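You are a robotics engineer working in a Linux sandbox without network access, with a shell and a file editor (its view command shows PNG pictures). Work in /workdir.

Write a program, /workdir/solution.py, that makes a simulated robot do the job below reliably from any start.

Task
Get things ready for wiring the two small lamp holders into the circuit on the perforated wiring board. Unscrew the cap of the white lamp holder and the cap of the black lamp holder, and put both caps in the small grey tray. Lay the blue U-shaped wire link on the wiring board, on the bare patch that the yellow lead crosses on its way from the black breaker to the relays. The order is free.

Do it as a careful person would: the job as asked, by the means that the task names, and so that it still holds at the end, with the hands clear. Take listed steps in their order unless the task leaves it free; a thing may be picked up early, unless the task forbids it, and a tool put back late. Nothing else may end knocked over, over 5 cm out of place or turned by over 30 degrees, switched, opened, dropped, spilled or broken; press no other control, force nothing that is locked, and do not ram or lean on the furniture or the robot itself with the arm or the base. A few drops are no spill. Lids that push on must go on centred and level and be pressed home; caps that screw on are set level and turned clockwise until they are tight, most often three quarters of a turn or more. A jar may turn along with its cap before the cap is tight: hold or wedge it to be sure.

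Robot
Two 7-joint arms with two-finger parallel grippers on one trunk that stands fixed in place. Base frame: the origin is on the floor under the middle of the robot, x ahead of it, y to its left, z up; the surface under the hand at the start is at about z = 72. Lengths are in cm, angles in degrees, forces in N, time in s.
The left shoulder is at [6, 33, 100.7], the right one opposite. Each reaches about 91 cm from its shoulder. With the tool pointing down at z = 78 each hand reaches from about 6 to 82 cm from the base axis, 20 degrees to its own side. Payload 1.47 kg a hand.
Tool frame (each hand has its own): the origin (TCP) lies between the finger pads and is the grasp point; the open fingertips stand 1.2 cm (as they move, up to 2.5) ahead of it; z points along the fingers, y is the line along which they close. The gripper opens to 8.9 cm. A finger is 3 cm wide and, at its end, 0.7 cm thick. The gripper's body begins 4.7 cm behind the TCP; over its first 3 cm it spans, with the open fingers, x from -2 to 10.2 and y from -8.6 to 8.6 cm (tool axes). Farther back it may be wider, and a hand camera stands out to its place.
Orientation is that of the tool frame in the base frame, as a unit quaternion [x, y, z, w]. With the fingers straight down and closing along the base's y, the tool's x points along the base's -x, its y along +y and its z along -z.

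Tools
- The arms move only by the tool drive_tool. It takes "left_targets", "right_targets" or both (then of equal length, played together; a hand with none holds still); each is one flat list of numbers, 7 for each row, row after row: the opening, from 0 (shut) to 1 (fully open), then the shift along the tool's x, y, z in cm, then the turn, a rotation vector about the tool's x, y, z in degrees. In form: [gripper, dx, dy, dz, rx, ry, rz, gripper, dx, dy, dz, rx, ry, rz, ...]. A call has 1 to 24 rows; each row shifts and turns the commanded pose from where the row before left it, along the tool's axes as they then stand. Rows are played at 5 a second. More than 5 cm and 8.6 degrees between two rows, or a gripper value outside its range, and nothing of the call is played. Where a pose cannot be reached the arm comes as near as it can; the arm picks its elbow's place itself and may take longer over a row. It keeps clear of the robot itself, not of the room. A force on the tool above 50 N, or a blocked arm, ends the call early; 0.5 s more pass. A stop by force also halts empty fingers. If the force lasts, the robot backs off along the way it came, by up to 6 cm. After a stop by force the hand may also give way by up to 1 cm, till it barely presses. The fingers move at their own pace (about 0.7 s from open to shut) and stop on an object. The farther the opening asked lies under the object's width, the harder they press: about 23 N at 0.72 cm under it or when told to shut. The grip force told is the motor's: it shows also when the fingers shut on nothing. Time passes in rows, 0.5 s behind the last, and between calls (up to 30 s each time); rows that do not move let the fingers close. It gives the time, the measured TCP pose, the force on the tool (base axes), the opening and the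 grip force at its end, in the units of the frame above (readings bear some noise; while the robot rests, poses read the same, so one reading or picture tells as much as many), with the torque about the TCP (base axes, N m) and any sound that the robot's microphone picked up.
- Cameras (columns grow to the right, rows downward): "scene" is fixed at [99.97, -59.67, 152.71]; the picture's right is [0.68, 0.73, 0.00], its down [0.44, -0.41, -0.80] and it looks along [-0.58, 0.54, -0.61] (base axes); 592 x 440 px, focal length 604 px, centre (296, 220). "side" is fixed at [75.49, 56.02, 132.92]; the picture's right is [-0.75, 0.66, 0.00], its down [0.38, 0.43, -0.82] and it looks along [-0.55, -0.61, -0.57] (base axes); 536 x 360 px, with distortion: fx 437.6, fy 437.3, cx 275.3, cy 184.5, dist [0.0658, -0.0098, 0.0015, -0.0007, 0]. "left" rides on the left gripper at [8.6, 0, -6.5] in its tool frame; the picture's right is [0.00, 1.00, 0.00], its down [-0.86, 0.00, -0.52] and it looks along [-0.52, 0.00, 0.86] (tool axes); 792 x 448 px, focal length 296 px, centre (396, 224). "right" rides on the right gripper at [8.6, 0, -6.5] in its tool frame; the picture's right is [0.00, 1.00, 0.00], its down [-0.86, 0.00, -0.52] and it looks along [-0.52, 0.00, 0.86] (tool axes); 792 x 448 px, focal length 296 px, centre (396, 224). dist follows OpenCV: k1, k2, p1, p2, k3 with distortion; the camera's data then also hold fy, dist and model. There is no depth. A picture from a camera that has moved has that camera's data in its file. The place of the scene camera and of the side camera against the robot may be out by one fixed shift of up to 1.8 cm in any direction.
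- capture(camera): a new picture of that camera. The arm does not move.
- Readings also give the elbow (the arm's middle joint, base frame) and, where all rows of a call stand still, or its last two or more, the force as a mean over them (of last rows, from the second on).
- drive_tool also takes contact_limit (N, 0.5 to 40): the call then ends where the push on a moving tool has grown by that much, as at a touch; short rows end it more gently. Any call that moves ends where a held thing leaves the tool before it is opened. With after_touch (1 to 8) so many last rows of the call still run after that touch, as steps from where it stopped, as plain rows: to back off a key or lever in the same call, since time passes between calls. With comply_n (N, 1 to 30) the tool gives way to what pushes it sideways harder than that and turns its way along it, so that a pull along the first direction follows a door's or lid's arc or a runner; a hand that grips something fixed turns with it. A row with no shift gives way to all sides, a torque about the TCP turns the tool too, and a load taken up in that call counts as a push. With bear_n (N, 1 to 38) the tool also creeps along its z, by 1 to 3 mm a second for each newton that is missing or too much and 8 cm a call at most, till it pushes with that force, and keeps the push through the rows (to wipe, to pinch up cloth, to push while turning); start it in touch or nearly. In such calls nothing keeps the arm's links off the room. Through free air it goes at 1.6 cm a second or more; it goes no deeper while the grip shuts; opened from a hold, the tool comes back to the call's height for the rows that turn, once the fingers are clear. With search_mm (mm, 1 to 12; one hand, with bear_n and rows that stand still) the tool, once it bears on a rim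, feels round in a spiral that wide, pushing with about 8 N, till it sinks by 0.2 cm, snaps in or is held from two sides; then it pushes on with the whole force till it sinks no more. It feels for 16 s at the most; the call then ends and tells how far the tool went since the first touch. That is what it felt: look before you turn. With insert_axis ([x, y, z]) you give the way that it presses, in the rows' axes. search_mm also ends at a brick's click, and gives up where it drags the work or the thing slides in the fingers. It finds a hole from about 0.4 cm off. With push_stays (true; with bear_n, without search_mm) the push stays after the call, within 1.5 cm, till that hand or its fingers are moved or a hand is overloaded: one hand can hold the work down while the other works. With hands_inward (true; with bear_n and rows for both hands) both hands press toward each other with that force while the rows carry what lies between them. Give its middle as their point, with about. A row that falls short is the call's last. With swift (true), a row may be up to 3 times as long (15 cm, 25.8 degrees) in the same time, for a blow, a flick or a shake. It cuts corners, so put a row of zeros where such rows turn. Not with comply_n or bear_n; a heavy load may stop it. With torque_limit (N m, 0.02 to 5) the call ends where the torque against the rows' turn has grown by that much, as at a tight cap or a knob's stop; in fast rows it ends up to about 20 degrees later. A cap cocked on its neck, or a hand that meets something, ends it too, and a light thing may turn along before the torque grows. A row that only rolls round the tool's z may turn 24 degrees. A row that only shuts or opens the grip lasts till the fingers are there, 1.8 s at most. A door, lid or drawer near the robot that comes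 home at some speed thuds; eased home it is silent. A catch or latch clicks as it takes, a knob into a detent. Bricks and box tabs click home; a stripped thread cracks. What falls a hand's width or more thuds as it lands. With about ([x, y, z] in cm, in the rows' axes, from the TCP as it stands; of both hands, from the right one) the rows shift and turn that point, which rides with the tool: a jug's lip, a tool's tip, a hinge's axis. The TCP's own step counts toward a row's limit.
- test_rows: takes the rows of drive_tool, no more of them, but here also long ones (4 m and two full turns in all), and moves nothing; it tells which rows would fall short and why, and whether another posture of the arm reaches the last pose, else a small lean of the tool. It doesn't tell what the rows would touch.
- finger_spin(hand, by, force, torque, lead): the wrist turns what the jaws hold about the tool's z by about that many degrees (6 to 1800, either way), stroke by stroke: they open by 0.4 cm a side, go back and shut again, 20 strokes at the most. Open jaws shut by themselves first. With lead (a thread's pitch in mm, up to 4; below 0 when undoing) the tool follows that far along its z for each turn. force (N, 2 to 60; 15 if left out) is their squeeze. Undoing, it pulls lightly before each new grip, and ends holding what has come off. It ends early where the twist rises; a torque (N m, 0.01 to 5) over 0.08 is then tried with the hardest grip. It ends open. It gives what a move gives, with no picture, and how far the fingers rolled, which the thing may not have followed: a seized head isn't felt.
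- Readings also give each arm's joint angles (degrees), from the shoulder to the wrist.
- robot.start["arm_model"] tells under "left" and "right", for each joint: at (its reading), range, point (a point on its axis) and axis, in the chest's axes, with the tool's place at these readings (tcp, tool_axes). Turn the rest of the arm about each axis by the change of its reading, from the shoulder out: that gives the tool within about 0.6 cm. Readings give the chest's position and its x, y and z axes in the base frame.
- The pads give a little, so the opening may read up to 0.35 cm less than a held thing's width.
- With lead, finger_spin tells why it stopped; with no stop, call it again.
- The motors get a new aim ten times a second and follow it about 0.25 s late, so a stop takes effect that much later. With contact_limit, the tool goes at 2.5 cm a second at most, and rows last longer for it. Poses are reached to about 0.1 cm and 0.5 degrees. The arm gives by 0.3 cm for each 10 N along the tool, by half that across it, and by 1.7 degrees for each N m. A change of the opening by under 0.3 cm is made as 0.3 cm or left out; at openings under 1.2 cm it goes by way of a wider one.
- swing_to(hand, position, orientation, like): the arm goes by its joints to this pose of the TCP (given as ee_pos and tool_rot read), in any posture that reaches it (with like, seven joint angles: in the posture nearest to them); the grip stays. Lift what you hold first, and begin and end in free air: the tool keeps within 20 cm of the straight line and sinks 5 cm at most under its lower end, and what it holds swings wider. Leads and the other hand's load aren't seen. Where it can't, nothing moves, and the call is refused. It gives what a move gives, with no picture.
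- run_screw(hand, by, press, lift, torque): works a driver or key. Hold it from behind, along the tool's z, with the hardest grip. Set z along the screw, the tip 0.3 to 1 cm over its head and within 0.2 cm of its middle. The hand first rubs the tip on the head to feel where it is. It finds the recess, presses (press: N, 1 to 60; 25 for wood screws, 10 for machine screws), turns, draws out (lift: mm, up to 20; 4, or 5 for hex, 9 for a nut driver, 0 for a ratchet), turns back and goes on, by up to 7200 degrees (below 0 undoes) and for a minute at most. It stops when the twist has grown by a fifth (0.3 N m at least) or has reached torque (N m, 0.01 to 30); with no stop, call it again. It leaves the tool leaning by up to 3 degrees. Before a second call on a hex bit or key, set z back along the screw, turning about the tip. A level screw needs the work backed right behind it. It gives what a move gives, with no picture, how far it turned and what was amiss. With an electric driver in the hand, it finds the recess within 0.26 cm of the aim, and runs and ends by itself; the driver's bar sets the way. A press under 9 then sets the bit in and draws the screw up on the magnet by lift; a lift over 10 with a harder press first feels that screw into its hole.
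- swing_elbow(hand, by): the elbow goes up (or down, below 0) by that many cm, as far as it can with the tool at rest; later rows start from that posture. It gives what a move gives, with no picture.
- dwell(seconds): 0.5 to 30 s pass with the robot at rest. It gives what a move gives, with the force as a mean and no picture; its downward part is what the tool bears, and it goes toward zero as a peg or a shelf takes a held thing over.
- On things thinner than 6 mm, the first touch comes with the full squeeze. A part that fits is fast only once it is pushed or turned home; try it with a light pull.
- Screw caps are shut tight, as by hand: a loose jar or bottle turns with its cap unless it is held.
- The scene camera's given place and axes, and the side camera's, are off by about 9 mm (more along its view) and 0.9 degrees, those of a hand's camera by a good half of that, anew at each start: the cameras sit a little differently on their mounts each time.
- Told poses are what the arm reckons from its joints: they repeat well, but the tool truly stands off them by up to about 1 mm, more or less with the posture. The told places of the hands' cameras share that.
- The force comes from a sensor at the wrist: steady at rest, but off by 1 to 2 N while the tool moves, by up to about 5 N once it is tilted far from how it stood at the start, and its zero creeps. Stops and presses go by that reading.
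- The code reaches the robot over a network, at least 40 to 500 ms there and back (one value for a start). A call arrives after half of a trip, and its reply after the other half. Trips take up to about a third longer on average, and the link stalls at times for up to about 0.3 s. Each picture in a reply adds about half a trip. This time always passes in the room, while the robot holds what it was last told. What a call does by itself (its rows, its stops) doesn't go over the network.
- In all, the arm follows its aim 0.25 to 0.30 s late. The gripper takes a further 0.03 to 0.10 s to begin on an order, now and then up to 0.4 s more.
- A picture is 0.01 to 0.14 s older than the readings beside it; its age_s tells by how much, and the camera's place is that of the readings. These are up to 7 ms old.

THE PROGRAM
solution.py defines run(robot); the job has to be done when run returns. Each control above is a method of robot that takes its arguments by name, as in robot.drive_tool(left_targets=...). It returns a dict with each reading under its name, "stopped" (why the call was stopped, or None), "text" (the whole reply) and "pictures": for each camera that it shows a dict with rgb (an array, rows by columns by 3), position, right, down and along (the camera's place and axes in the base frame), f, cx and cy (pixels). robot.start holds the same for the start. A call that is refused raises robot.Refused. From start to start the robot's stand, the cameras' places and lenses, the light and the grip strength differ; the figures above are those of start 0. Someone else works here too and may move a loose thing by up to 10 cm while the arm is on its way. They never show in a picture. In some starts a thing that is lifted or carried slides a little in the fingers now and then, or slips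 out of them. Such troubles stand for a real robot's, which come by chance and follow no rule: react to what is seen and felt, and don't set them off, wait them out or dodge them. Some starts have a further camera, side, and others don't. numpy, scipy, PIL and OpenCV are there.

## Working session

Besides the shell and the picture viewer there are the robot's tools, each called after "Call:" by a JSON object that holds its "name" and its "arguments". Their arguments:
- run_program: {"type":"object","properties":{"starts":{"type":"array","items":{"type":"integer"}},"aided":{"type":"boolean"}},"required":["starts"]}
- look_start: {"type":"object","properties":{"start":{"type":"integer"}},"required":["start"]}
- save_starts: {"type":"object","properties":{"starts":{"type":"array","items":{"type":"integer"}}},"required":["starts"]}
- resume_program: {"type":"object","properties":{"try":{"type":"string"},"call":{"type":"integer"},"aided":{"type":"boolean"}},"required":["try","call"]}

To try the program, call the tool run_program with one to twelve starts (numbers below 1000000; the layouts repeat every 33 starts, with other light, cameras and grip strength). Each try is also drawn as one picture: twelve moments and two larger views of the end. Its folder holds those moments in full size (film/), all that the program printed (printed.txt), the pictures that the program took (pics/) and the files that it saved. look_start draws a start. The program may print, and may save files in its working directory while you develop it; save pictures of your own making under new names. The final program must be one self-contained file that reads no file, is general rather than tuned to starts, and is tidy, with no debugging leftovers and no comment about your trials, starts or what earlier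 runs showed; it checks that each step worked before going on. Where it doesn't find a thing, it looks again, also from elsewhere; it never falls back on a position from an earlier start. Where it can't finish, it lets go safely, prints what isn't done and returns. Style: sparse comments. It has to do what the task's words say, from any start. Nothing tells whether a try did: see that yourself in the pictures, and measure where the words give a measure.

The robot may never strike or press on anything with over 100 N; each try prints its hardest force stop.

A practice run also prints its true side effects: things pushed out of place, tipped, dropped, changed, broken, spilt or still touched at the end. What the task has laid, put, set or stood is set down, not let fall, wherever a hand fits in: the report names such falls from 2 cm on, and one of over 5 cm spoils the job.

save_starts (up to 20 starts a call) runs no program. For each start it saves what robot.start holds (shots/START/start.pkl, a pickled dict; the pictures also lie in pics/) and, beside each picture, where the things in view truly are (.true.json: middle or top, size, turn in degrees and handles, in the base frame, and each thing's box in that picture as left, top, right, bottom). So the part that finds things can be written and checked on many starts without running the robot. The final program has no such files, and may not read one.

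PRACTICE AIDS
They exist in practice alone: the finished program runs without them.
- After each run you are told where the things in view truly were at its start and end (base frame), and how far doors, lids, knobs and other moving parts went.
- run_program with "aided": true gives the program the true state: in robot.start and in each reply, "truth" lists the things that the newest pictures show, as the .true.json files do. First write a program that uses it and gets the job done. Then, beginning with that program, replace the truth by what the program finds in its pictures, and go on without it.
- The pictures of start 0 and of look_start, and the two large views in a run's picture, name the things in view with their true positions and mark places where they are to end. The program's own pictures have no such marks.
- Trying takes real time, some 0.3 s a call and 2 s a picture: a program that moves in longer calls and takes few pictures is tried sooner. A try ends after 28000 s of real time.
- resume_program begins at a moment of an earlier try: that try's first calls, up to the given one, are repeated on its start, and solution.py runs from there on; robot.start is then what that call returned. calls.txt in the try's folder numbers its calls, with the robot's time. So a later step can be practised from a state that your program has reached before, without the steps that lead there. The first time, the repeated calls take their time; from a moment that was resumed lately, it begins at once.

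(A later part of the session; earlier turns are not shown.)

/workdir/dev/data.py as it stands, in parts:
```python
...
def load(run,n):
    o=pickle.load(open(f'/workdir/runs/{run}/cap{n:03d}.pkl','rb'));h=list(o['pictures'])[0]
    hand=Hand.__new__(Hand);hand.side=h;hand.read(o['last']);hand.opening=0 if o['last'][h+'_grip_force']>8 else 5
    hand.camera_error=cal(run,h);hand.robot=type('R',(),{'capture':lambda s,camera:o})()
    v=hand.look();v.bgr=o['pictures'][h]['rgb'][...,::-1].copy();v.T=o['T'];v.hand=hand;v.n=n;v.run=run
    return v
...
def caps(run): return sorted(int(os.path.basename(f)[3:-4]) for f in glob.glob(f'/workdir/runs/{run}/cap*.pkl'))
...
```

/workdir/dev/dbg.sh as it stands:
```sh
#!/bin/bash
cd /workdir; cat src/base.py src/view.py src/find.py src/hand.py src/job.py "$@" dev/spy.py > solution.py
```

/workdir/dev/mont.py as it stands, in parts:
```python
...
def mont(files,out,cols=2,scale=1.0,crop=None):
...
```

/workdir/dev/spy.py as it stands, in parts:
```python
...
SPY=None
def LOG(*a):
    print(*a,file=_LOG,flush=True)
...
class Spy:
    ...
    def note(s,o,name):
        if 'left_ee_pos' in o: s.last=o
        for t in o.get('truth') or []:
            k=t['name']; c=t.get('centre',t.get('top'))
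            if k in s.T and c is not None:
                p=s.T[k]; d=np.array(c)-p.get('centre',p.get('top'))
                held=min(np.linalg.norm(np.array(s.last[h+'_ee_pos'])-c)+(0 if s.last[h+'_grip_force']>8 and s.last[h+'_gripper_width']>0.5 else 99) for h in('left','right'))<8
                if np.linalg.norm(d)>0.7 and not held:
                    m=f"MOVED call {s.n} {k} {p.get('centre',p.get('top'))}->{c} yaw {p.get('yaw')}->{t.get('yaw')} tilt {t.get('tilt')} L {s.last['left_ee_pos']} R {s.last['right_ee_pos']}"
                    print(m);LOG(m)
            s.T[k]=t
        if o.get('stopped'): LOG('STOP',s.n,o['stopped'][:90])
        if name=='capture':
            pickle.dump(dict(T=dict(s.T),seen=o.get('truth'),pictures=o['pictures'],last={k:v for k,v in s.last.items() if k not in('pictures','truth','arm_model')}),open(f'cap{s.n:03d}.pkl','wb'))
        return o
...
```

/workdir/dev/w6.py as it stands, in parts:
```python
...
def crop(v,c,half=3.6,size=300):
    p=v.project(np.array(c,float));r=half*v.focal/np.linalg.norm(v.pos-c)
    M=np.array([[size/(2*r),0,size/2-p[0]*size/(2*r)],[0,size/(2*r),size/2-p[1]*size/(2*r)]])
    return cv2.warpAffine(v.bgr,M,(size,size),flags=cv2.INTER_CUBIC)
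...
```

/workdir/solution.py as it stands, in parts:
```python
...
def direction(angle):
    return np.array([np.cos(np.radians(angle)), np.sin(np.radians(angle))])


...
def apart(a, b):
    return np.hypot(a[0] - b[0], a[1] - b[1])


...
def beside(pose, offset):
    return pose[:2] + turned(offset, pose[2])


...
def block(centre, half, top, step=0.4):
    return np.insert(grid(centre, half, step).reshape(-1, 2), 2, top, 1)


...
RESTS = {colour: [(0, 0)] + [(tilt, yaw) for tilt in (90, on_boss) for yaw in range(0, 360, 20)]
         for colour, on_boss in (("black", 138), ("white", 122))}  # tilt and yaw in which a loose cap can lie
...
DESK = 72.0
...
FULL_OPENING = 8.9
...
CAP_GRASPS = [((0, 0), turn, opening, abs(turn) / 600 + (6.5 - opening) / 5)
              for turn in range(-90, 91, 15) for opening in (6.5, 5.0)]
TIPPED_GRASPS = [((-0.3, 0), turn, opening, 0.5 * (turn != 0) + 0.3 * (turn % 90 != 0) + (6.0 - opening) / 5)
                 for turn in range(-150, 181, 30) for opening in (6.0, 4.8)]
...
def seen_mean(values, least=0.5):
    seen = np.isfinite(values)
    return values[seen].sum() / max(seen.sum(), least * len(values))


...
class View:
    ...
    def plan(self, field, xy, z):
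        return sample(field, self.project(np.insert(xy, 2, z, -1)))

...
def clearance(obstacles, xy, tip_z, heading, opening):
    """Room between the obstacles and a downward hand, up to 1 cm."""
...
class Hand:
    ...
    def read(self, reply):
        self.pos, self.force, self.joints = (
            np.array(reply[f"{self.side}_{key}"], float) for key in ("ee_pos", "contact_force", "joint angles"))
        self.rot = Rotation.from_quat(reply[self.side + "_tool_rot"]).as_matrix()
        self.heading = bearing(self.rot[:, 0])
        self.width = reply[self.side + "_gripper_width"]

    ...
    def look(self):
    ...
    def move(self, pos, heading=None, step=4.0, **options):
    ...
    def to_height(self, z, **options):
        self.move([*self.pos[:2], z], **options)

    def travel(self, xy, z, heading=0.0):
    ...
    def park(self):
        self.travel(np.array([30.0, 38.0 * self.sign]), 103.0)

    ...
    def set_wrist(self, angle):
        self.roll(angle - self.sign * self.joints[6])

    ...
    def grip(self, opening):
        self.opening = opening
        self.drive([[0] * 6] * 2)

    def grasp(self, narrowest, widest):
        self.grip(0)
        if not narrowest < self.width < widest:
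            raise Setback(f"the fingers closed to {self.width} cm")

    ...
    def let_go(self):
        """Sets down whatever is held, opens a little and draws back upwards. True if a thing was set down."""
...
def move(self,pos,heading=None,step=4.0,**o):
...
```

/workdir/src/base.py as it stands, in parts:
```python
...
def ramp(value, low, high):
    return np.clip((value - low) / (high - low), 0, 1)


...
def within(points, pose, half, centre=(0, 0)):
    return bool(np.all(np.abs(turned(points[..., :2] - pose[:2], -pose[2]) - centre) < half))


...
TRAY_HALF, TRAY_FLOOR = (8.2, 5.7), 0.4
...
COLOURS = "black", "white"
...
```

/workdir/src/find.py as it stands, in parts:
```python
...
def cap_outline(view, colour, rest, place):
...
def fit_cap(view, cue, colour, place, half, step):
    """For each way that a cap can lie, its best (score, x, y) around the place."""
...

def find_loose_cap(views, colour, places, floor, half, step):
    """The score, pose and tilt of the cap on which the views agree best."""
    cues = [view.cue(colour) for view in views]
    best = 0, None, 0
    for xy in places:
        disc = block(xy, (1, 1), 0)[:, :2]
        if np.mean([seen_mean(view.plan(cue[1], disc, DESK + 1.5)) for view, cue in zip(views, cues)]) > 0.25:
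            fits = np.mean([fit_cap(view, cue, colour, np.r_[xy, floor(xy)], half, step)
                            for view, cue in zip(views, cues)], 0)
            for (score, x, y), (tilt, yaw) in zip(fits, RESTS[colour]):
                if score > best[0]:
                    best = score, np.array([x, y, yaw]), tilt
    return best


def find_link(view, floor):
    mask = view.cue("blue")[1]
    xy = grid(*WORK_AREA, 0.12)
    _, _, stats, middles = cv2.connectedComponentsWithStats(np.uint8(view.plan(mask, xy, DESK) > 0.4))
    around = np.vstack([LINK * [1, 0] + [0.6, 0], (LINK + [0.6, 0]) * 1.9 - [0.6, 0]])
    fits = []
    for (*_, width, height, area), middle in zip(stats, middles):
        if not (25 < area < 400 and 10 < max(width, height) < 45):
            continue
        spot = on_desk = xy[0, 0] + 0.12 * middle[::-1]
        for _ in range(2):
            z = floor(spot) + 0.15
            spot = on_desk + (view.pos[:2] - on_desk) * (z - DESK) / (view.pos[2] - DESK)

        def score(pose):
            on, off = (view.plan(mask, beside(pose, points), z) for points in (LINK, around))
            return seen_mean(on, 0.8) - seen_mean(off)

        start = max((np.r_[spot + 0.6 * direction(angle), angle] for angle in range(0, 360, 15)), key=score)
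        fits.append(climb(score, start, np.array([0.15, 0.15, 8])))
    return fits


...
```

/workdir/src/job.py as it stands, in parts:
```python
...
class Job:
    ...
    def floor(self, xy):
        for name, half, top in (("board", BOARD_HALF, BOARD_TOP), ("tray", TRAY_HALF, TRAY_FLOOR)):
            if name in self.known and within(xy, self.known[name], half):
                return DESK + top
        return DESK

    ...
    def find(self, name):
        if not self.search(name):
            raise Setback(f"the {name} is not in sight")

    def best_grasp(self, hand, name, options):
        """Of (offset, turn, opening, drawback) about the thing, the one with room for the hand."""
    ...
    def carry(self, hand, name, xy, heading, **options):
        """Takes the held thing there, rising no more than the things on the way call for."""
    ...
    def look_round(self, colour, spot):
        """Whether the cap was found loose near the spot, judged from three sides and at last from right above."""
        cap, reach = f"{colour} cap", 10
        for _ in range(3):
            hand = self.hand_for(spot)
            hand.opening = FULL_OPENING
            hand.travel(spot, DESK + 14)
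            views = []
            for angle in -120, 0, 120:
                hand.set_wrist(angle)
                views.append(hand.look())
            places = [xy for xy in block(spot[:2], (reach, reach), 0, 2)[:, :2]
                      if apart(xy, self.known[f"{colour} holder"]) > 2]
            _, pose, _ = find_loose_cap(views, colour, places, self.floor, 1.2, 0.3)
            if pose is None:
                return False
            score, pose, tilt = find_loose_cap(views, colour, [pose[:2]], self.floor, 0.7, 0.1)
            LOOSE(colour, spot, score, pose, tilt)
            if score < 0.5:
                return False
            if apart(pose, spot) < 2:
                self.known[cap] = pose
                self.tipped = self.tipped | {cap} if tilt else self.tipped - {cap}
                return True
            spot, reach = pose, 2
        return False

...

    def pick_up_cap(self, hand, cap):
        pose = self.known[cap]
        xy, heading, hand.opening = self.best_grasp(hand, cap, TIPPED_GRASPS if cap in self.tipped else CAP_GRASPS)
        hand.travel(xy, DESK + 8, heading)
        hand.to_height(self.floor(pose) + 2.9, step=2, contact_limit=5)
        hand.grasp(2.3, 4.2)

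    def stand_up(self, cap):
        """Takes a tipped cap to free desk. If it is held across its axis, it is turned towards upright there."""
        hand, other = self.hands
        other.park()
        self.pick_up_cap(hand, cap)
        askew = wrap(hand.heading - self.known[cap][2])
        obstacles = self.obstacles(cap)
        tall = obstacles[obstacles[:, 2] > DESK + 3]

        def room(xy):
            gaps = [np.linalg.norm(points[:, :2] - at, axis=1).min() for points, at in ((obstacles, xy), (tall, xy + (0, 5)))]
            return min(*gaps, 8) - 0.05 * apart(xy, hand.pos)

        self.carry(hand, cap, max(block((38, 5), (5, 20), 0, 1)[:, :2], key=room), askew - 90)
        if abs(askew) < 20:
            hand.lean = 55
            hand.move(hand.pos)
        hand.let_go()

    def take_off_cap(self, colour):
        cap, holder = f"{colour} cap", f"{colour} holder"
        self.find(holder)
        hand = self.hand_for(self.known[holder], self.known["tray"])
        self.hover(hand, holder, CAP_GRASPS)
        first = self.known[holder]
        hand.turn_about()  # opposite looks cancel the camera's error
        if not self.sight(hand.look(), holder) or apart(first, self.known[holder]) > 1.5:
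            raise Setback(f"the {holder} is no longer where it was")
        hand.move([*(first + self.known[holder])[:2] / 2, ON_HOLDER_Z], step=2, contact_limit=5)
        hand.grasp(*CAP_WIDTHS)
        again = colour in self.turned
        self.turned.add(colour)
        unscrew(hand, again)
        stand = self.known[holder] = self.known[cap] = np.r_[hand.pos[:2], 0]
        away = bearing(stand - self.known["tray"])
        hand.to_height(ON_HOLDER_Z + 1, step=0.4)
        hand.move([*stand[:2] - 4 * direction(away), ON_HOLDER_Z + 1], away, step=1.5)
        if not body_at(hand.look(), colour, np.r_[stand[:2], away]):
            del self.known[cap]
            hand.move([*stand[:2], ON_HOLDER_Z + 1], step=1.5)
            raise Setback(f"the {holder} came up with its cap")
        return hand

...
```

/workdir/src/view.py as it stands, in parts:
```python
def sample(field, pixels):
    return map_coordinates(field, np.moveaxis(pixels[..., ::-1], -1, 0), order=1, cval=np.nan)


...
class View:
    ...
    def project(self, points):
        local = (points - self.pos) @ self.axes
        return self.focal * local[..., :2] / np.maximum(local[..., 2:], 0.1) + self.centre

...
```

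```bash
cd /workdir && python3 - <<'E'
def sub(f,a,b):
    s=open(f).read(); assert s.count(a)==1,(f,a,s.count(a)); open(f,'w').write(s.replace(a,b))
sub('dev/spy.py','print(m);LOG(m)','LOG(m)')
s=open('src/job.py').read()
a=s.index('    def pick_up_cap');b=s.index('    def take_off_cap')
s=s[:a]+'''    def pick_up(self, hand, xy, heading):
        hand.travel(xy, DESK + 8, heading)
        hand.to_height(self.floor(xy) + 3.0, step=2, contact_limit=5)
        hand.grasp(2.3, 4.2)
        hand.lean = 0

    def stand_up(self, cap):
        """Takes a tipped cap to free desk, and turns it upright on the way if there is room to lean the hand."""
        hand, other = self.hands
        other.park()
        pose, obstacles = self.known[cap], self.obstacles(cap)

        def room_to_lean(xy, heading):
            return min(clearance(obstacles, xy + 1.5 * direction(heading), DESK - 3.2, heading, 6),
                       clearance(obstacles, xy, DESK - 3.2, heading + 180, 4)) if self.floor(xy) == DESK else -1

        xy, heading, hand.opening = self.best_grasp(hand, cap, TIPPED_GRASPS)
        righting = heading == pose[2] and room_to_lean(xy, heading) > 0
        hand.lean = -20 * righting
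        self.pick_up(hand, xy, heading)
        midway = 39, (self.known["tray"][1] + self.known["board"][1]) / 2
        spot = max(block(midway, (6, 12), 0, 1)[:, :2], key=lambda xy: room_to_lean(xy, -90) - 0.01 * apart(xy, midway))
        self.carry(hand, cap, spot, heading - pose[2] - 90)
        hand.lean = 62 * righting
        hand.move(hand.pos)
        hand.let_go()

'''+s[b:]
open('src/job.py','w').write(s)
sub('src/job.py','''            self.pick_up_cap(hand, cap)
''','''            xy, heading, hand.opening = self.best_grasp(hand, cap, CAP_GRASPS)
            self.pick_up(hand, xy, heading)
''')
sub('src/job.py','''            places = [xy for xy in block(spot[:2], (reach, reach), 0, 2)[:, :2]
                      if apart(xy, self.known[f"{colour} holder"]) > 2]
            _, pose, _ = find_loose_cap(views, colour, places, self.floor, 1.2, 0.3)
            if pose is None:
                return False
            score, pose, tilt = find_loose_cap(views, colour, [pose[:2]], self.floor, 0.7, 0.1)
''','''            score, pose, tilt = find_loose_cap(views, colour, spot, reach, self.known[f"{colour} holder"], self.floor)
''')
s=open('src/find.py').read()
a=s.index('def find_loose_cap');b=s.index('def find_link')
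s=s[:a]+'''def find_loose_cap(views, colour, spot, reach, holder, floor):
    """The score, pose and tilt on which the views agree best, for a cap that is not at its holder."""
    cues = [view.cue(colour) for view in views]

    def fits(xy, half, step):
        disc = block(xy, (1, 1), 0)[:, :2]
        if np.mean([seen_mean(view.plan(cue[1], disc, DESK + 1.5)) for view, cue in zip(views, cues)]) > 0.25:
            means = np.mean([fit_cap(view, cue, colour, np.r_[xy, floor(xy)], half, step)
                             for view, cue in zip(views, cues)], 0)
            yield from ((score, (x, y, yaw), tilt) for (score, x, y), (tilt, yaw) in zip(means, RESTS[colour])
                        if apart((x, y), holder) > 2.8)

    nothing = 0, spot, 0
    places = block(spot[:2], (reach, reach), 0, 2)[:, :2]
    _, pose, _ = max((fit for xy in places for fit in fits(xy, 1.2, 0.3)), default=nothing)
    score, pose, tilt = max(fits(np.array(pose[:2]), 0.7, 0.1), default=nothing)
    return score, np.array(pose), tilt


'''+s[b:]
open('src/find.py','w').write(s)
E
cat > dev/coll.py <<'E'

def run(robot):
    rng=np.random.default_rng(int(abs(robot.start['left_ee_pos'][0])*1000))
    job=Job(robot);job.find('tray');job.find('board')
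    for colour,N in (('white',6),('black',2)):
        cap=colour+' cap';hand=job.take_off_cap(colour)
        for i in range(N):
            try:
                tray=job.known['tray']
                job.carry(hand,cap,beside(tray,rng.uniform(-1,1,2)*(5.5,3)),rng.uniform(-90,60))
                hand.lean=[50,0,55][i%3];hand.to_height(78.5);hand.grip(6);hand.lean=0;hand.to_height(88)
                for off in (rng.normal(size=2)*2.5,rng.normal(size=2)*0.3):
                    c=np.array(SPY.T[colour+' holder cap']['centre'][:2]);hand.opening=FULL_OPENING
                    hand.travel(c+off,DESK+14)
                    for a in -120,0,120:
                        hand.set_wrist(a);hand.look()
                    LOG('LOOSE',SPY.n,colour,'spot',hand.pos[:2])
                job.known[cap]=np.r_[c,0]
                if i<N-1:
                    xy,heading,hand.opening=job.best_grasp(hand,cap,CAP_GRASPS);job.pick_up(hand,xy,heading)
            except Setback as e:
                LOG('SETBACK',e);hand.let_go();job.known[cap]=np.r_[SPY.T[colour+' holder cap']['centre'][:2],0]
                try:
                    xy,heading,hand.opening=job.best_grasp(hand,cap,CAP_GRASPS);job.pick_up(hand,xy,heading)
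                except Setback: hand.let_go();break
E
dev/dbg.sh dev/coll.py && python3 -m py_compile solution.py && echo ok
```

```text
ok
```

Call:
{"name": "run_program", "arguments": {"starts": [24,25,26,27], "aided": true}}

```text
start 24: the program ran to its end; ended at 420 s after 285 calls; force stops 0; side effects: holder white/cap tipped; holder black/cap tipped; picture: runs/020_start24/film.png
truly, at the start (base frame, cm): blue wire link middle [32.3, 3.0, 72.1], turned 0.0 degrees; free corner of the practice board top [46.5, -20.0, 73.6], turned -90.0 degrees; white lamp holder middle [40.0, 25.0, 73.7], turned -90.0 degrees; black lamp holder middle [45.0, 0.0, 73.7], turned -90.0 degrees; white holder cap middle [40.0, 25.0, 76.8], turned -90.0 degrees; narrow yellow wire link middle [43.1, 15.0, 72.5], turned 56.0 degrees; narrow black wire link middle [38.0, 15.2, 72.5], turned 33.0 degrees; grey link tray middle [38.0, 13.0, 73.1], turned 0.0 degrees; charging cable plug middle [50.8, 16.1, 72.3], turned -78.0 degrees; narrow red wire link middle [32.9, 15.5, 72.5], turned 10.0 degrees; wide orange wire link middle [43.9, 9.9, 72.5], turned 125.0 degrees; wide grey wire link middle [38.6, 9.8, 72.5], turned 102.0 degrees; white charging cable middle [50.1, 34.9, 74.9]; breaker lever middle [38.1, -19.4, 76.9], turned to -22.0 degrees (shut -22.0, open 22.0); yellow feed lead middle [42.0, -18.7, 77.0]; wide white wire link middle [33.4, 9.8, 72.5], turned 79.0 degrees
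truly, at the end (base frame, cm): blue wire link middle [32.3, 3.0, 72.1], turned 0.0 degrees; free corner of the practice board top [46.5, -20.0, 73.6], turned -90.0 degrees; white lamp holder middle [40.2, 24.8, 73.7], turned -87.0 degrees; black lamp holder middle [44.9, 0.1, 73.7], turned -86.0 degrees; black holder cap middle [36.5, 9.0, 74.5], turned 67.0 degrees; white holder cap middle [32.6, 11.0, 73.7], turned 99.0 degrees; wide grey wire link middle [38.7, 9.6, 72.5], turned 102.0 degrees; wide white wire link middle [33.3, 9.9, 72.5], turned 82.0 degrees; grey link tray middle [38.1, 12.8, 73.1], turned 0.0 degrees; narrow black wire link middle [38.1, 15.1, 72.5], turned 33.0 degrees; narrow red wire link middle [33.0, 15.3, 72.5], turned 10.0 degrees; wide orange wire link middle [43.7, 9.4, 72.5], turned 141.0 degrees; narrow yellow wire link middle [42.8, 15.7, 72.5], turned 52.0 degrees; charging cable plug middle [50.8, 16.1, 72.3], turned -78.0 degrees; second relay reset button middle [48.6, -32.6, 81.2], slid to -0.0 (shut 0.0, open 0.2); second relay test button middle [49.3, -31.4, 81.4], slid to -0.0 (shut 0.0, open 0.2)
truly, parts that move: breaker lever turns from -22 (shut) to 22 (open) degrees: -22 at the start, -22 to -22 on the way, -22 at the end; second relay reset button slides from 0 (shut) to 2 (open) mm: -0 at the start, -0 to -0 on the way, -0 at the end; second relay test button slides from 0 (shut) to 2 (open) mm: -0 at the start, -0 to -0 on the way, -0 at the end; second relay dial cover turns from 0 (shut) to 110 (open) degrees: -0 at the start, -0 to -0 on the way, -0 at the end; second relay current dial turns from 0 (shut) to 126 (open) degrees: 63 at the start, 63 to 63 on the way, 63 at the end; green rocker switch turns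 from -8 (shut) to 8 (open) degrees: -8 at the start, -8 to -8 on the way, -8 at the end; first relay reset button slides from 0 (shut) to 2 (open) mm: -0 at the start, -0 to -0 on the way, -0 at the end; first relay test button slides from 0 (shut) to 2 (open) mm: -0 at the start, -0 to -0 on the way, -0 at the end

start 25: the program ran to its end; ended at 520 s after 307 calls; force stops 0; side effects: holder white/cap tipped; link tray was pushed out of place; orange link was pushed out of place; yellow link was pushed out of place; grey link was pushed out of place; black link was pushed out of place; picture: runs/020_start25/film.png
truly, at the start (base frame, cm): blue wire link middle [32.3, 3.0, 72.1], turned 0.0 degrees; free corner of the practice board top [46.5, -20.0, 73.6], turned -90.0 degrees; white lamp holder middle [40.0, 25.0, 73.7], turned -90.0 degrees; black lamp holder middle [45.0, 0.0, 73.7], turned -90.0 degrees; first relay dial cover middle [49.3, -25.3, 81.4], turned to -0.0 degrees (shut 0.0, open 110.0); first relay current dial middle [49.5, -25.4, 81.1], turned to 0.0 degrees (shut 0.0, open 126.0); first relay test button middle [49.5, -26.7, 81.4], slid to -0.0 (shut 0.0, open 0.2); feed lead relay end middle [47.0, -25.0, 79.6], turned -3.0 degrees; first relay reset button middle [48.9, -27.9, 81.2], slid to -0.0 (shut 0.0, open 0.2); second relay dial cover middle [49.1, -30.0, 81.4], turned to -0.0 degrees (shut 0.0, open 110.0); yellow feed lead middle [42.0, -18.7, 77.0]; second relay current dial middle [49.2, -30.1, 81.1], turned to 63.0 degrees (shut 0.0, open 126.0); second relay test button middle [49.3, -31.4, 81.4], slid to -0.0 (shut 0.0, open 0.2); breaker lever middle [38.1, -19.4, 76.9], turned to -22.0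 degrees (shut -22.0, open 22.0); second relay reset button middle [48.6, -32.6, 81.2], slid to -0.0 (shut 0.0, open 0.2); breaker front line screw middle [37.2, -16.8, 75.1], turned to 0.0 degrees (shut 0.0, open 540.0)
truly, at the end (base frame, cm): blue wire link middle [32.3, 2.7, 72.1], turned 0.0 degrees; free corner of the practice board top [46.5, -20.0, 73.6], turned -90.0 degrees; white lamp holder middle [40.1, 25.0, 73.7], turned -88.0 degrees; black lamp holder middle [44.9, -0.2, 73.7], turned -90.0 degrees; black holder cap middle [31.2, 8.8, 73.8], turned 81.0 degrees; white holder cap middle [35.6, 10.0, 73.8], turned -19.0 degrees; narrow black wire link middle [28.5, 6.0, 72.7], turned 25.0 degrees; narrow red wire link middle [27.5, 8.2, 72.6], turned 27.0 degrees; grey link tray middle [34.8, 6.3, 73.3], turned 15.0 degrees; narrow yellow wire link middle [29.0, 4.2, 72.8], turned 21.0 degrees; wide orange wire link middle [33.3, 2.5, 72.9], turned -172.0 degrees; wide grey wire link middle [30.9, 1.5, 72.9], turned 98.0 degrees; wide white wire link middle [28.7, 1.7, 72.9], turned 100.0 degrees; charging cable plug middle [50.8, 16.1, 72.3], turned -78.0 degrees; breaker lever middle [38.1, -19.4, 76.9], turned to -22.0 degrees (shut -22.0, open 22.0); yellow feed lead middle [42.0, -18.7, 77.0]
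truly, parts that move: first relay dial cover turns from 0 (shut) to 110 (open) degrees: -0 at the start, -0 to -0 on the way, -0 at the end; first relay current dial turns from 0 (shut) to 126 (open) degrees: 0 at the start, 0 to 0 on the way, 0 at the end; first relay test button slides from 0 (shut) to 2 (open) mm: -0 at the start, -0 to -0 on the way, -0 at the end; first relay reset button slides from 0 (shut) to 2 (open) mm: -0 at the start, -0 to -0 on the way, -0 at the end; second relay dial cover turns from 0 (shut) to 110 (open) degrees: -0 at the start, -0 to -0 on the way, -0 at the end; second relay current dial turns from 0 (shut) to 126 (open) degrees: 63 at the start, 63 to 63 on the way, 63 at the end; second relay test button slides from 0 (shut) to 2 (open) mm: -0 at the start, -0 to -0 on the way, -0 at the end; breaker lever turns from -22 (shut) to 22 (open) degrees: -22 at the start, -22 to -22 on the way, -22 at the end

start 26: the program ran to its end; ended at 434 s after 247 calls; force stops 0; side effects: holder black/cap tipped; picture: runs/020_start26/film.png
truly, at the start (base frame, cm): blue wire link middle [32.3, 3.0, 72.1], turned 0.0 degrees; free corner of the practice board top [46.5, -20.0, 73.6], turned -90.0 degrees; white lamp holder middle [40.0, 25.0, 73.7], turned -90.0 degrees; black lamp holder middle [45.0, 0.0, 73.7], turned -90.0 degrees; first relay dial cover middle [49.3, -25.3, 81.4], turned to -0.0 degrees (shut 0.0, open 110.0); first relay current dial middle [49.5, -25.4, 81.1], turned to 0.0 degrees (shut 0.0, open 126.0); first relay test button middle [49.5, -26.7, 81.4], slid to -0.0 (shut 0.0, open 0.2); feed lead relay end middle [47.0, -25.0, 79.6], turned -3.0 degrees; first relay reset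 button middle [48.9, -27.9, 81.2], slid to -0.0 (shut 0.0, open 0.2); yellow feed lead middle [42.0, -18.7, 77.0]; breaker lever middle [38.1, -19.4, 76.9], turned to -22.0 degrees (shut -22.0, open 22.0); second relay dial cover middle [49.1, -30.0, 81.4], turned to -0.0 degrees (shut 0.0, open 110.0); second relay current dial middle [49.2, -30.1, 81.1], turned to 63.0 degrees (shut 0.0, open 126.0); second relay test button middle [49.3, -31.4, 81.4], slid to -0.0 (shut 0.0, open 0.2); breaker rear line screw middle [38.8, -16.8, 75.1], turned to 0.0 degrees (shut 0.0, open 540.0); breaker front line screw middle [37.2, -16.8, 75.1], turned to 0.0 degrees (shut 0.0, open 540.0)
truly, at the end (base frame, cm): blue wire link middle [32.3, 3.0, 72.1], turned 0.0 degrees; free corner of the practice board top [46.5, -20.0, 73.6], turned -90.0 degrees; white lamp holder middle [40.0, 24.9, 73.7], turned -88.0 degrees; black lamp holder middle [44.7, 0.1, 73.7], turned -86.0 degrees; black holder cap middle [44.0, 12.9, 74.1], turned 91.0 degrees; white holder cap middle [41.6, 10.6, 73.9], turned 90.0 degrees; narrow yellow wire link middle [43.3, 15.1, 72.5], turned 52.0 degrees; wide orange wire link middle [44.0, 9.8, 72.5], turned 121.0 degrees; grey link tray middle [38.2, 12.9, 73.1], turned 0.0 degrees; wide grey wire link middle [38.8, 9.6, 72.5], turned 102.0 degrees; narrow black wire link middle [38.2, 15.2, 72.5], turned 33.0 degrees; charging cable plug middle [50.8, 16.1, 72.3], turned -78.0 degrees; wide white wire link middle [33.6, 9.7, 72.5], turned 79.0 degrees; narrow red wire link middle [33.1, 15.4, 72.5], turned 10.0 degrees; white charging cable middle [50.1, 34.9, 74.9]; long-nose pliers middle [68.0, 14.8, 73.7], turned -8.0 degrees
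truly, parts that move: first relay dial cover turns from 0 (shut) to 110 (open) degrees: -0 at the start, -0 to -0 on the way, -0 at the end; first relay current dial turns from 0 (shut) to 126 (open) degrees: 0 at the start, 0 to 0 on the way, 0 at the end; first relay test button slides from 0 (shut) to 2 (open) mm: -0 at the start, -0 to -0 on the way, -0 at the end; first relay reset button slides from 0 (shut) to 2 (open) mm: -0 at the start, -0 to -0 on the way, -0 at the end; breaker lever turns from -22 (shut) to 22 (open) degrees: -22 at the start, -22 to -22 on the way, -22 at the end; second relay dial cover turns from 0 (shut) to 110 (open) degrees: -0 at the start, -0 to -0 on the way, -0 at the end; second relay current dial turns from 0 (shut) to 126 (open) degrees: 63 at the start, 63 to 63 on the way, 63 at the end; second relay test button slides from 0 (shut) to 2 (open) mm: -0 at the start, -0 to -0 on the way, -0 at the end

start 27: the program ran to its end; ended at 570 s after 392 calls; force stops 0; side effects: holder black/cap tipped; orange link was pushed out of place; picture: runs/020_start27/film.png
truly, at the start (base frame, cm): blue wire link middle [32.3, 3.0, 72.1], turned 0.0 degrees; free corner of the practice board top [46.5, -20.0, 73.6], turned -90.0 degrees; white lamp holder middle [40.0, 25.0, 73.7], turned -90.0 degrees; black lamp holder middle [45.0, 0.0, 73.7], turned -90.0 degrees; first relay dial cover middle [49.3, -25.3, 81.4], turned to -0.0 degrees (shut 0.0, open 110.0); first relay current dial middle [49.5, -25.4, 81.1], turned to 0.0 degrees (shut 0.0, open 126.0); first relay test button middle [49.5, -26.7, 81.4], slid to -0.0 (shut 0.0, open 0.2); feed lead relay end middle [47.0, -25.0, 79.6],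 turned -3.0 degrees; first relay reset button middle [48.9, -27.9, 81.2], slid to -0.0 (shut 0.0, open 0.2); second relay dial cover middle [49.1, -30.0, 81.4], turned to -0.0 degrees (shut 0.0, open 110.0); second relay current dial middle [49.2, -30.1, 81.1], turned to 63.0 degrees (shut 0.0, open 126.0); yellow feed lead middle [42.0, -18.7, 77.0]; second relay test button middle [49.3, -31.4, 81.4], slid to -0.0 (shut 0.0, open 0.2); breaker lever middle [38.1, -19.4, 76.9], turned to -22.0 degrees (shut -22.0, open 22.0); second relay reset button middle [48.6, -32.6, 81.2], slid to -0.0 (shut 0.0, open 0.2); breaker rear line screw middle [38.8, -16.8, 75.1], turned to 0.0 degrees (shut 0.0, open 540.0)
truly, at the end (base frame, cm): blue wire link middle [32.3, 3.0, 72.1], turned 0.0 degrees; free corner of the practice board top [46.5, -20.0, 73.6], turned -90.0 degrees; white lamp holder middle [40.0, 25.0, 73.7], turned -88.0 degrees; black lamp holder middle [44.9, -0.1, 73.7], turned -79.0 degrees; black holder cap middle [44.4, 9.3, 74.0], turned -170.0 degrees; wide orange wire link middle [41.7, 9.3, 72.5], turned -161.0 degrees; white holder cap middle [40.6, 13.8, 73.9], turned -65.0 degrees; wide grey wire link middle [38.8, 9.6, 72.5], turned 98.0 degrees; narrow yellow wire link middle [43.2, 15.1, 72.5], turned 64.0 degrees; grey link tray middle [38.0, 13.0, 73.1], turned 0.0 degrees; narrow black wire link middle [37.8, 15.4, 72.5], turned 35.0 degrees; charging cable plug middle [50.8, 16.1, 72.3], turned -78.0 degrees; wide white wire link middle [32.5, 9.1, 72.5], turned 104.0 degrees; narrow red wire link middle [32.7, 15.4, 72.5], turned 17.0 degrees; long-nose pliers middle [68.0, 14.8, 73.7], turned -8.0 degrees; long-nose pliers handle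 middle [67.3, 17.9, 73.7], turned to 4.0 degrees (shut 0.0, open 32.0)
truly, parts that move: first relay dial cover turns from 0 (shut) to 110 (open) degrees: -0 at the start, -0 to -0 on the way, -0 at the end; first relay current dial turns from 0 (shut) to 126 (open) degrees: 0 at the start, 0 to 0 on the way, 0 at the end; first relay test button slides from 0 (shut) to 2 (open) mm: -0 at the start, -0 to -0 on the way, -0 at the end; first relay reset button slides from 0 (shut) to 2 (open) mm: -0 at the start, -0 to -0 on the way, -0 at the end; second relay dial cover turns from 0 (shut) to 110 (open) degrees: -0 at the start, -0 to -0 on the way, -0 at the end; second relay current dial turns from 0 (shut) to 126 (open) degrees: 63 at the start, 63 to 63 on the way, 63 at the end; second relay test button slides from 0 (shut) to 2 (open) mm: -0 at the start, -0 to -0 on the way, -0 at the end; breaker lever turns from -22 (shut) to 22 (open) degrees: -22 at the start, -22 to -22 on the way, -22 at the end
```

```bash
cd /workdir && cat > dev/w9.py <<'E'
exec(open('/workdir/dev/w6.py').read().split("if __name__")[0])
def triples(pats):
    for pat in pats:
        for d in sorted(glob.glob(f'/workdir/runs/{pat}')):
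            run=os.path.basename(d);C=caps(run)
            for l in open(d+'/log.txt'):
                if l.startswith('LOOSE'):
                    n=int(l.split()[1]);col=l.split()[2];yield run,col,[c for c in C if c<=n][-3:]
def floor_fn(v):
    t=v.T['grey link tray'];p=np.r_[t['centre'][:2],t['yaw']]
    return lambda xy: DESK+TRAY_FLOOR*within(np.array(xy),p,TRAY_HALF)
if __name__=='__main__':
    from multiprocessing import Pool
    def one(a):
        run,col,ns=a;vs=[load(run,n) for n in ns];T=vs[-1].T;t=T[col+' holder cap'];c=np.array(t['centre']);spot=vs[0].hand.pos[:2]
        t0=time.time();s,p,tilt=find_loose_cap(vs,col,spot,10 if apart(spot,c)>1 else 2,T[col+' lamp holder']['centre'],floor_fn(vs[0]))
        return f"{run[2:]} {ns[-1]} {col} off {apart(spot,c):.1f} s {s:.2f} err {apart(p,c):.1f} tilt {tilt} true {t['tilt']} z{c[2]} {time.time()-t0:.0f}s"
    with Pool(2) as P:
        for r in P.imap(one,list(triples(sys.argv[1:]))): print(r)
E
export OMP_NUM_THREADS=1 OPENBLAS_NUM_THREADS=1; timeout 560 python3 dev/w9.py '020_*'; grep -h -E "SETBACK" runs/020_*/log.txt | cut -c1-120; grep -E "MOVED.*grey link tray" runs/020_start25/log.txt | head -3
```

```text
0_start24 131 white off 3.1 s 0.54 err 4.0 tilt 90 true 122 z73.7 6s
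0_start24 140 white off 0.3 s 0.55 err 1.9 tilt 122 true 122 z73.7 1s
0_start24 158 white off 4.8 s 0.58 err 3.1 tilt 90 true 122 z73.7 3s
0_start24 167 white off 0.3 s 0.63 err 0.2 tilt 122 true 122 z73.7 1s
0_start24 268 black off 3.8 s 0.86 err 0.4 tilt 138 true 38 z74.5 1s
0_start24 277 black off 0.3 s 0.89 err 0.7 tilt 138 true 38 z74.5 1s
0_start25 128 white off 2.7 s 0.63 err 1.4 tilt 122 true 46 z74.5 5s
0_start25 137 white off 0.1 s 0.64 err 1.4 tilt 122 true 46 z74.5 1s
0_start25 155 white off 5.3 s 0.61 err 2.8 tilt 90 true 122 z73.7 3s
0_start25 164 white off 0.2 s 0.68 err 0.2 tilt 122 true 122 z73.7 1s
0_start25 182 white off 4.7 s 0.65 err 10.2 tilt 122 true 123 z73.8 4s
0_start25 191 white off 0.8 s 0.47 err 1.8 tilt 90 true 123 z73.8 1s
0_start25 289 black off 0.3 s 0.88 err 0.2 tilt 0 true 2 z73.8 1s
0_start25 298 black off 0.5 s 0.87 err 0.2 tilt 0 true 2 z73.8 1s
0_start26 121 white off 1.5 s 0.64 err 0.3 tilt 0 true 7 z73.9 6s
0_start26 130 white off 0.1 s 0.67 err 0.2 tilt 0 true 7 z73.9 1s
0_start26 232 black off 2.0 s 0.85 err 0.1 tilt 90 true 90 z74.1 2s
0_start26 241 black off 0.2 s 0.86 err 0.1 tilt 90 true 90 z74.1 1s
0_start27 129 white off 1.1 s 0.59 err 0.2 tilt 0 true 6 z73.9 6s
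0_start27 138 white off 0.3 s 0.59 err 0.2 tilt 0 true 6 z73.9 1s
0_start27 156 white off 1.3 s 0.60 err 0.1 tilt 0 true 6 z73.9 5s
0_start27 165 white off 0.0 s 0.60 err 0.3 tilt 0 true 6 z73.9 1s
0_start27 183 white off 4.7 s 0.59 err 4.2 tilt 122 true 122 z73.7 5s
0_start27 192 white off 0.5 s 0.49 err 2.3 tilt 122 true 122 z73.7 2s
0_start27 210 white off 2.0 s 0.56 err 5.6 tilt 90 true 122 z73.7 8s
0_start27 219 white off 0.1 s 0.63 err 0.1 tilt 122 true 122 z73.7 1s
0_start27 237 white off 1.8 s 0.66 err 0.2 tilt 122 true 114 z73.8 7s
0_start27 246 white off 0.7 s 0.58 err 2.9 tilt 122 true 114 z73.8 2s
0_start27 264 white off 1.8 s 0.62 err 0.1 tilt 0 true 6 z73.9 6s
0_start27 273 white off 0.4 s 0.61 err 0.1 tilt 0 true 6 z73.9 1s
0_start27 375 black off 0.7 s 0.76 err 0.2 tilt 90 true 97 z74.0 1s
0_start27 384 black off 0.3 s 0.74 err 0.1 tilt 90 true 97 z74.0 1s
SETBACK stopped in row 3 (left hand): the force on the tool changed by as much as was asked; the commanded pose now lies
SETBACK stopped in row 3 (left hand): the force on the tool changed by as much as was asked; the commanded pose now lies
SETBACK stopped in row 3 (left hand): the force on the tool changed by as much as was asked; the commanded pose now lies
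SETBACK stopped in row 3 (right hand): the force on the tool changed by as much as was asked; the commanded pose now lie
SETBACK stopped in row 3 (left hand): the force on the tool changed by as much as was asked; the commanded pose now lies
SETBACK stopped in row 3 (left hand): the force on the tool changed by as much as was asked; the commanded pose now lies
SETBACK stopped in row 3 (left hand): the force on the tool changed by as much as was asked; the commanded pose now lies
MOVED call 173 grey link tray [34.2, 5.9, 75.4]->[34.6, 6.1, 73.3] yaw 15.0->15.0 tilt 1 L [36.46, 10.83, 78.56] R [29.9, -38.07, 102.97]
```

```bash
cd /workdir && cat > dev/w10.py <<'E'
exec(open('/workdir/dev/w9.py').read().split("if __name__")[0])
ims=[]
for run,col,ns in triples(['020_*']):
    if (run[-2:],ns[-1]) in [('24',140),('25',191),('27',192),('27',246),('27',165)]:
        for n in ns:
            v=load(run,n);ims.append(crop(v,v.T[col+' holder cap']['centre'],4.5,240))
mont([ims[3*(k%5)+k//5] for k in range(15)],'viz/a.png',5,1.0)
E
python3 dev/w10.py
```

```text
Traceback (most recent call last):
  File "/workdir/dev/w10.py", line 1, in <module>
    exec(open('/workdir/dev/w9.py').read().split("if __name__")[0])
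    ~~~~^^^^^^^^^^^^^^^^^^^^^^^^^^^^^^^^^^^^^^^^^^^^^^^^^^^^^^^^^^^
  File "<string>", line 1
    exec(open('/workdir/dev/w6.py').read().split("
                                                 ^
SyntaxError: unterminated string literal (detected at line 1)
```

View /workdir/viz/a.png

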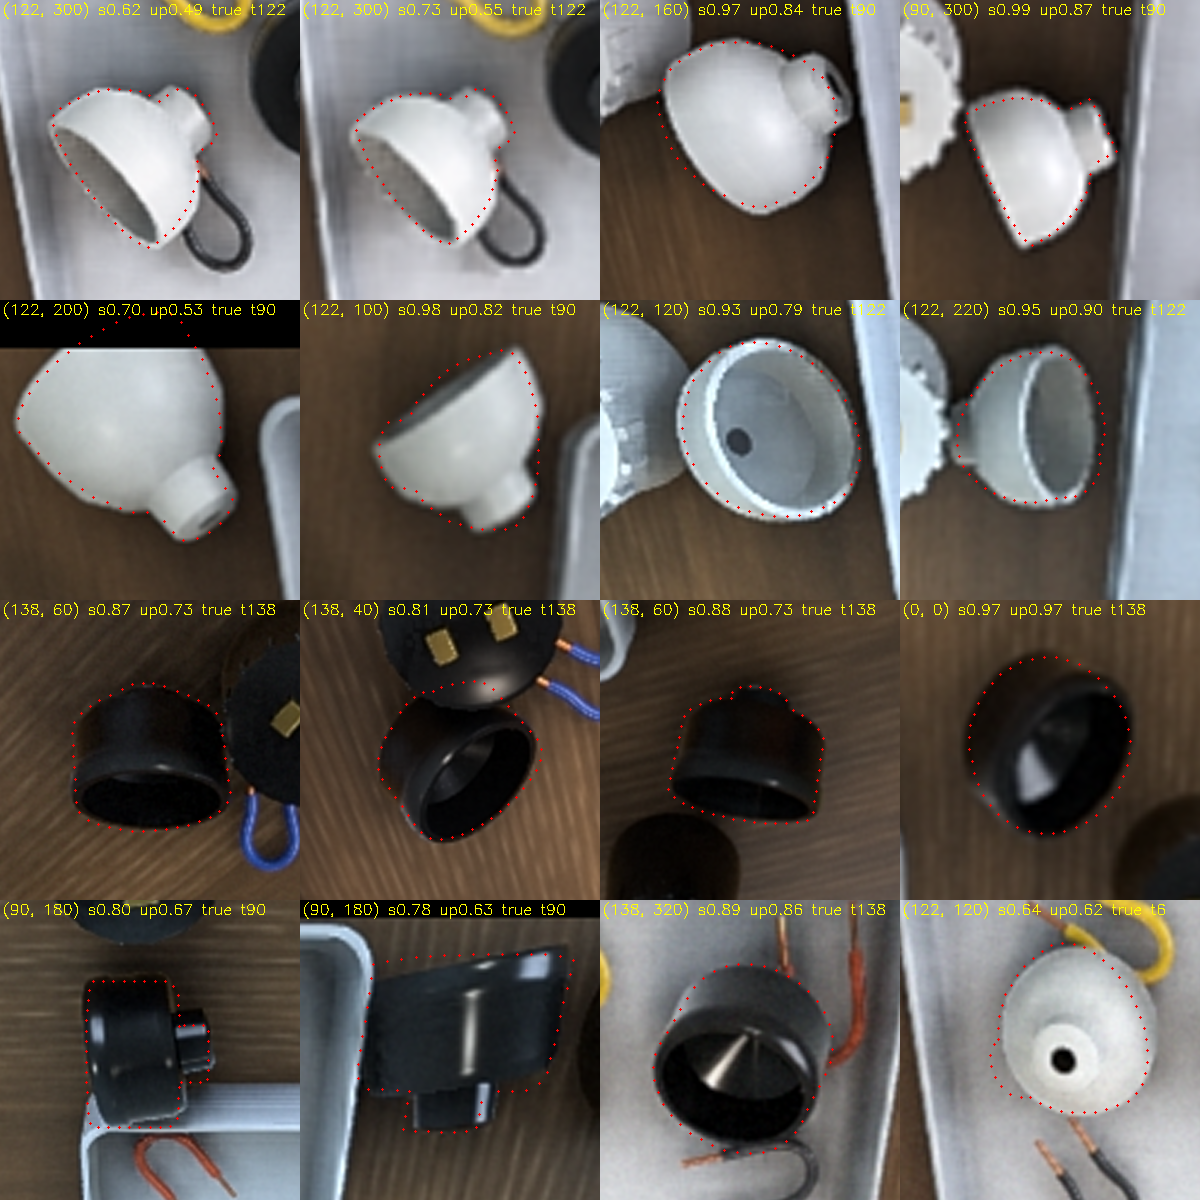

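```bash
cd /workdir && python3 - <<'E'
s=open('dev/w9.py').read()
head,tail=s.split("\nif __name__=='__main__':")
lib=open('dev/w6.py').read().split("if __name__")[0]+head.split('\n',1)[1]+'\n'
open('dev/lib.py','w').write(lib)
open('dev/w9.py','w').write("exec(open('/workdir/dev/lib.py').read())\nif __name__=='__main__':"+tail)
s=open('dev/w10.py').read().split('\n',1)[1];open('dev/w10.py','w').write("exec(open('/workdir/dev/lib.py').read())\n"+s)
E
python3 dev/w10.py && cp viz/a.png viz/b.png
```

```text
(no output)
```

View /workdir/viz/b.png

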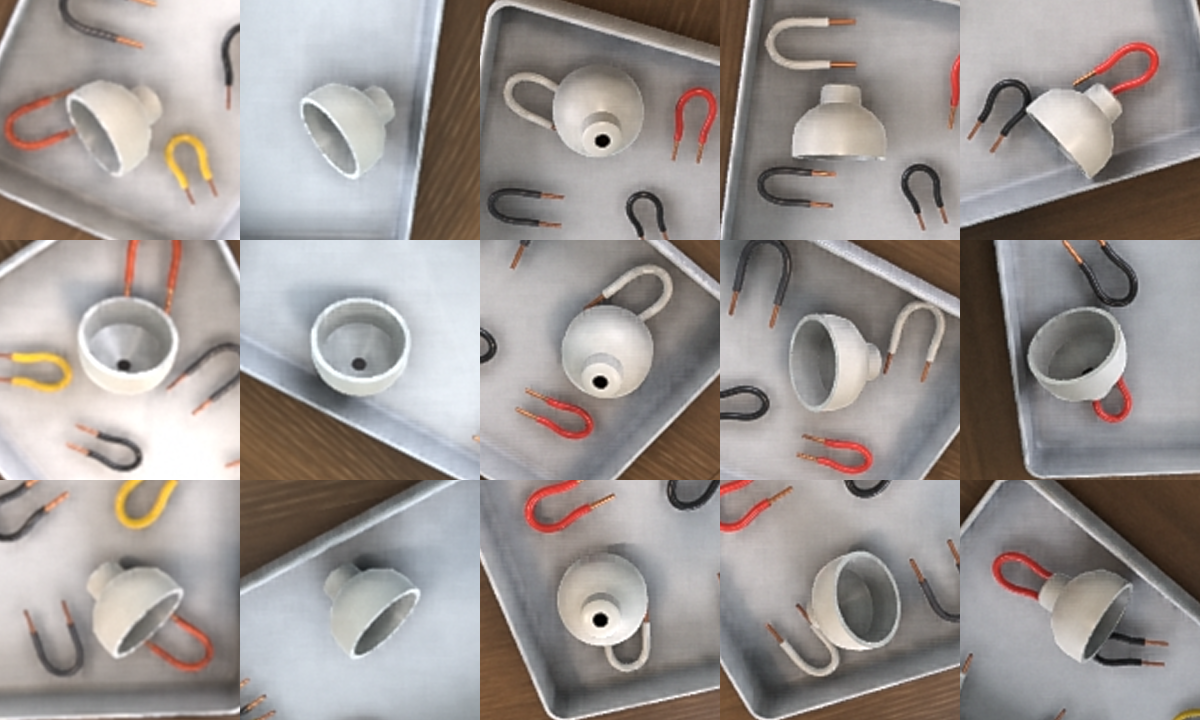

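```bash
cd /workdir && cat > dev/w11.py <<'E'
exec(open('/workdir/dev/lib.py').read())
EPS,SIG,W=[float(x) for x in sys.argv[1:4]]
def grain(view):
    dy,dx=np.gradient(view.logs,axis=(0,1))
    slope=dx+1j*dy
    twice,strength=(cv2.GaussianBlur(np.nan_to_num(f).astype(np.float32),(0,0),SIG) for f in (np.dstack([(slope**2).sum(2).real,(slope**2).sum(2).imag]),(abs(slope)**2).sum(2)))
    return (twice@[1,1j])/(strength+EPS**2)
def fit_cap(view, cue, colour, place, half, step):
    field, mask = cue
    if not hasattr(view,'g'): view.g=grain(view)
    spots = block(place[:2], (half, half), place[2] + 1.5, step)
    shifts = (view.project(spots) - view.project(spots.mean(0)))[:, None]
    gap = max(1.3, 0.7 * step * view.focal / np.linalg.norm(view.pos - place))
    fits = []
    for rest in RESTS[colour]:
        rim, out = cap_outline(view, colour, rest, place)
        e=np.nan_to_num((sample(view.g,rim+shifts)*(out@[1,-1j])**2).real).mean(1)
        if W:
            edge = sample(field, rim + shifts - gap * out) - sample(field, rim + shifts + gap * out)
            edge = np.tanh(np.nan_to_num(edge) / 0.2)
            e=(1-W)*e+W*np.maximum(edge, -0.6 * edge).mean(1)
        inside = np.nan_to_num(sample(mask, 0.6 * rim + 0.4 * rim.mean(0) + shifts)).mean(1)
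        score = e * ramp(inside, 0.1, 0.5)
        fits.append((score.max(), *spots[score.argmax(), :2]))
    return np.array(fits)
def one(a):
    run,col,ns=a;vs=[load(run,n) for n in ns];T=vs[-1].T;t=T[col+' holder cap'];c=np.array(t['centre']);spot=vs[0].hand.pos[:2];H=T[col+' lamp holder']['centre']
    wide=apart(spot,c)>1;fl=floor_fn(vs[0])
    s,p,tilt=find_loose_cap(vs,col,spot,10 if wide else 2,H,fl);f=0
    if wide:
        g=globals();ap=g['apart'];g['apart']=lambda a,b:(min(ap(a,b),ap(a,c)) if b is H else ap(a,b))
        f=find_loose_cap(vs,col,spot,10,H,fl)[0];g['apart']=ap
    return run[2:]+f' {ns[-1]}',col,fl(c[:2])>DESK,wide,s,apart(p,c),tilt,t['tilt'],f
from multiprocessing import Pool
A=list(triples(['020_*','019_start3']))+list(triples(['019_start2']))[:7]+list(triples(['019_start4']))[:5]+[t for t in list(triples(['019_start5']))[:6] if t[2][-1]!=338]+list(triples(['019_start2']))[-4:]
with Pool(2) as P: R=P.map(one,A,1)
for col in COLOURS:
  for tray in (False,True):
    r=[x for x in R if x[1]==col and x[2]==tray];ok=[x for x in r if x[5]<0.8]
    print(col,'tray' if tray else 'desk',len(ok),'/',len(r),'true',np.sort([x[4] for x in ok])[:4],'false',np.sort([x[8] for x in r])[-4:],'wrong',[(x[0],round(x[4],2),round(x[5],1),x[7]) for x in r if x[5]>=0.8],'class',[(x[0],x[6],x[7]) for x in ok if (x[6]>0)!=(x[7]>20)])
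E
export OMP_NUM_THREADS=1 OPENBLAS_NUM_THREADS=1; for p in "0.02 1.2 0" "0.02 1.2 0.4" "0.04 1.5 0"; do echo == $p; timeout 280 python3 dev/w11.py $p; done
```

```text
== 0.02 1.2 0
black desk 6 / 6 true [0.86 0.86 0.86 0.87] false [0 0 0 0] wrong [] class []
black tray 11 / 11 true [0.66 0.66 0.71 0.72] false [0 0 0 0] wrong [] class []
white desk 13 / 13 true [0.73 0.75 0.81 0.82] false [0.44 0.45 0.47 0.49] wrong [] class []
white tray 28 / 28 true [0.57 0.6  0.62 0.63] false [0.5  0.51 0.51 0.53] wrong [] class [('0_start25 128', 0, 46), ('0_start25 137', 0, 46), ('9_start2 692', 0, 35)]
== 0.02 1.2 0.4
black desk 6 / 6 true [0.88 0.89 0.89 0.9 ] false [0 0 0 0] wrong [] class []
black tray 11 / 11 true [0.67 0.67 0.76 0.76] false [0.  0.  0.  0.1] wrong [] class []
white desk 13 / 13 true [0.69 0.76 0.83 0.84] false [0.43 0.45 0.45 0.56] wrong [] class []
white tray 27 / 28 true [0.57 0.59 0.6  0.61] false [0.49 0.5  0.51 0.52] wrong [('0_start25 182', np.float64(0.52), np.float64(8.6), 123)] class [('0_start25 128', 0, 46), ('0_start25 137', 0, 46), ('9_start2 692', 0, 35)]
== 0.04 1.5 0
black desk 6 / 6 true [0.83 0.84 0.84 0.85] false [0 0 0 0] wrong [] class []
black tray 11 / 11 true [0.65 0.66 0.68 0.69] false [0 0 0 0] wrong [] class []
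white desk 13 / 13 true [0.71 0.73 0.8  0.81] false [0.39 0.41 0.46 0.47] wrong [] class []
white tray 28 / 28 true [0.5  0.56 0.58 0.59] false [0.46 0.46 0.49 0.49] wrong [] class [('0_start25 128', 0, 46), ('0_start25 137', 0, 46), ('9_start2 692', 0, 35)]
```

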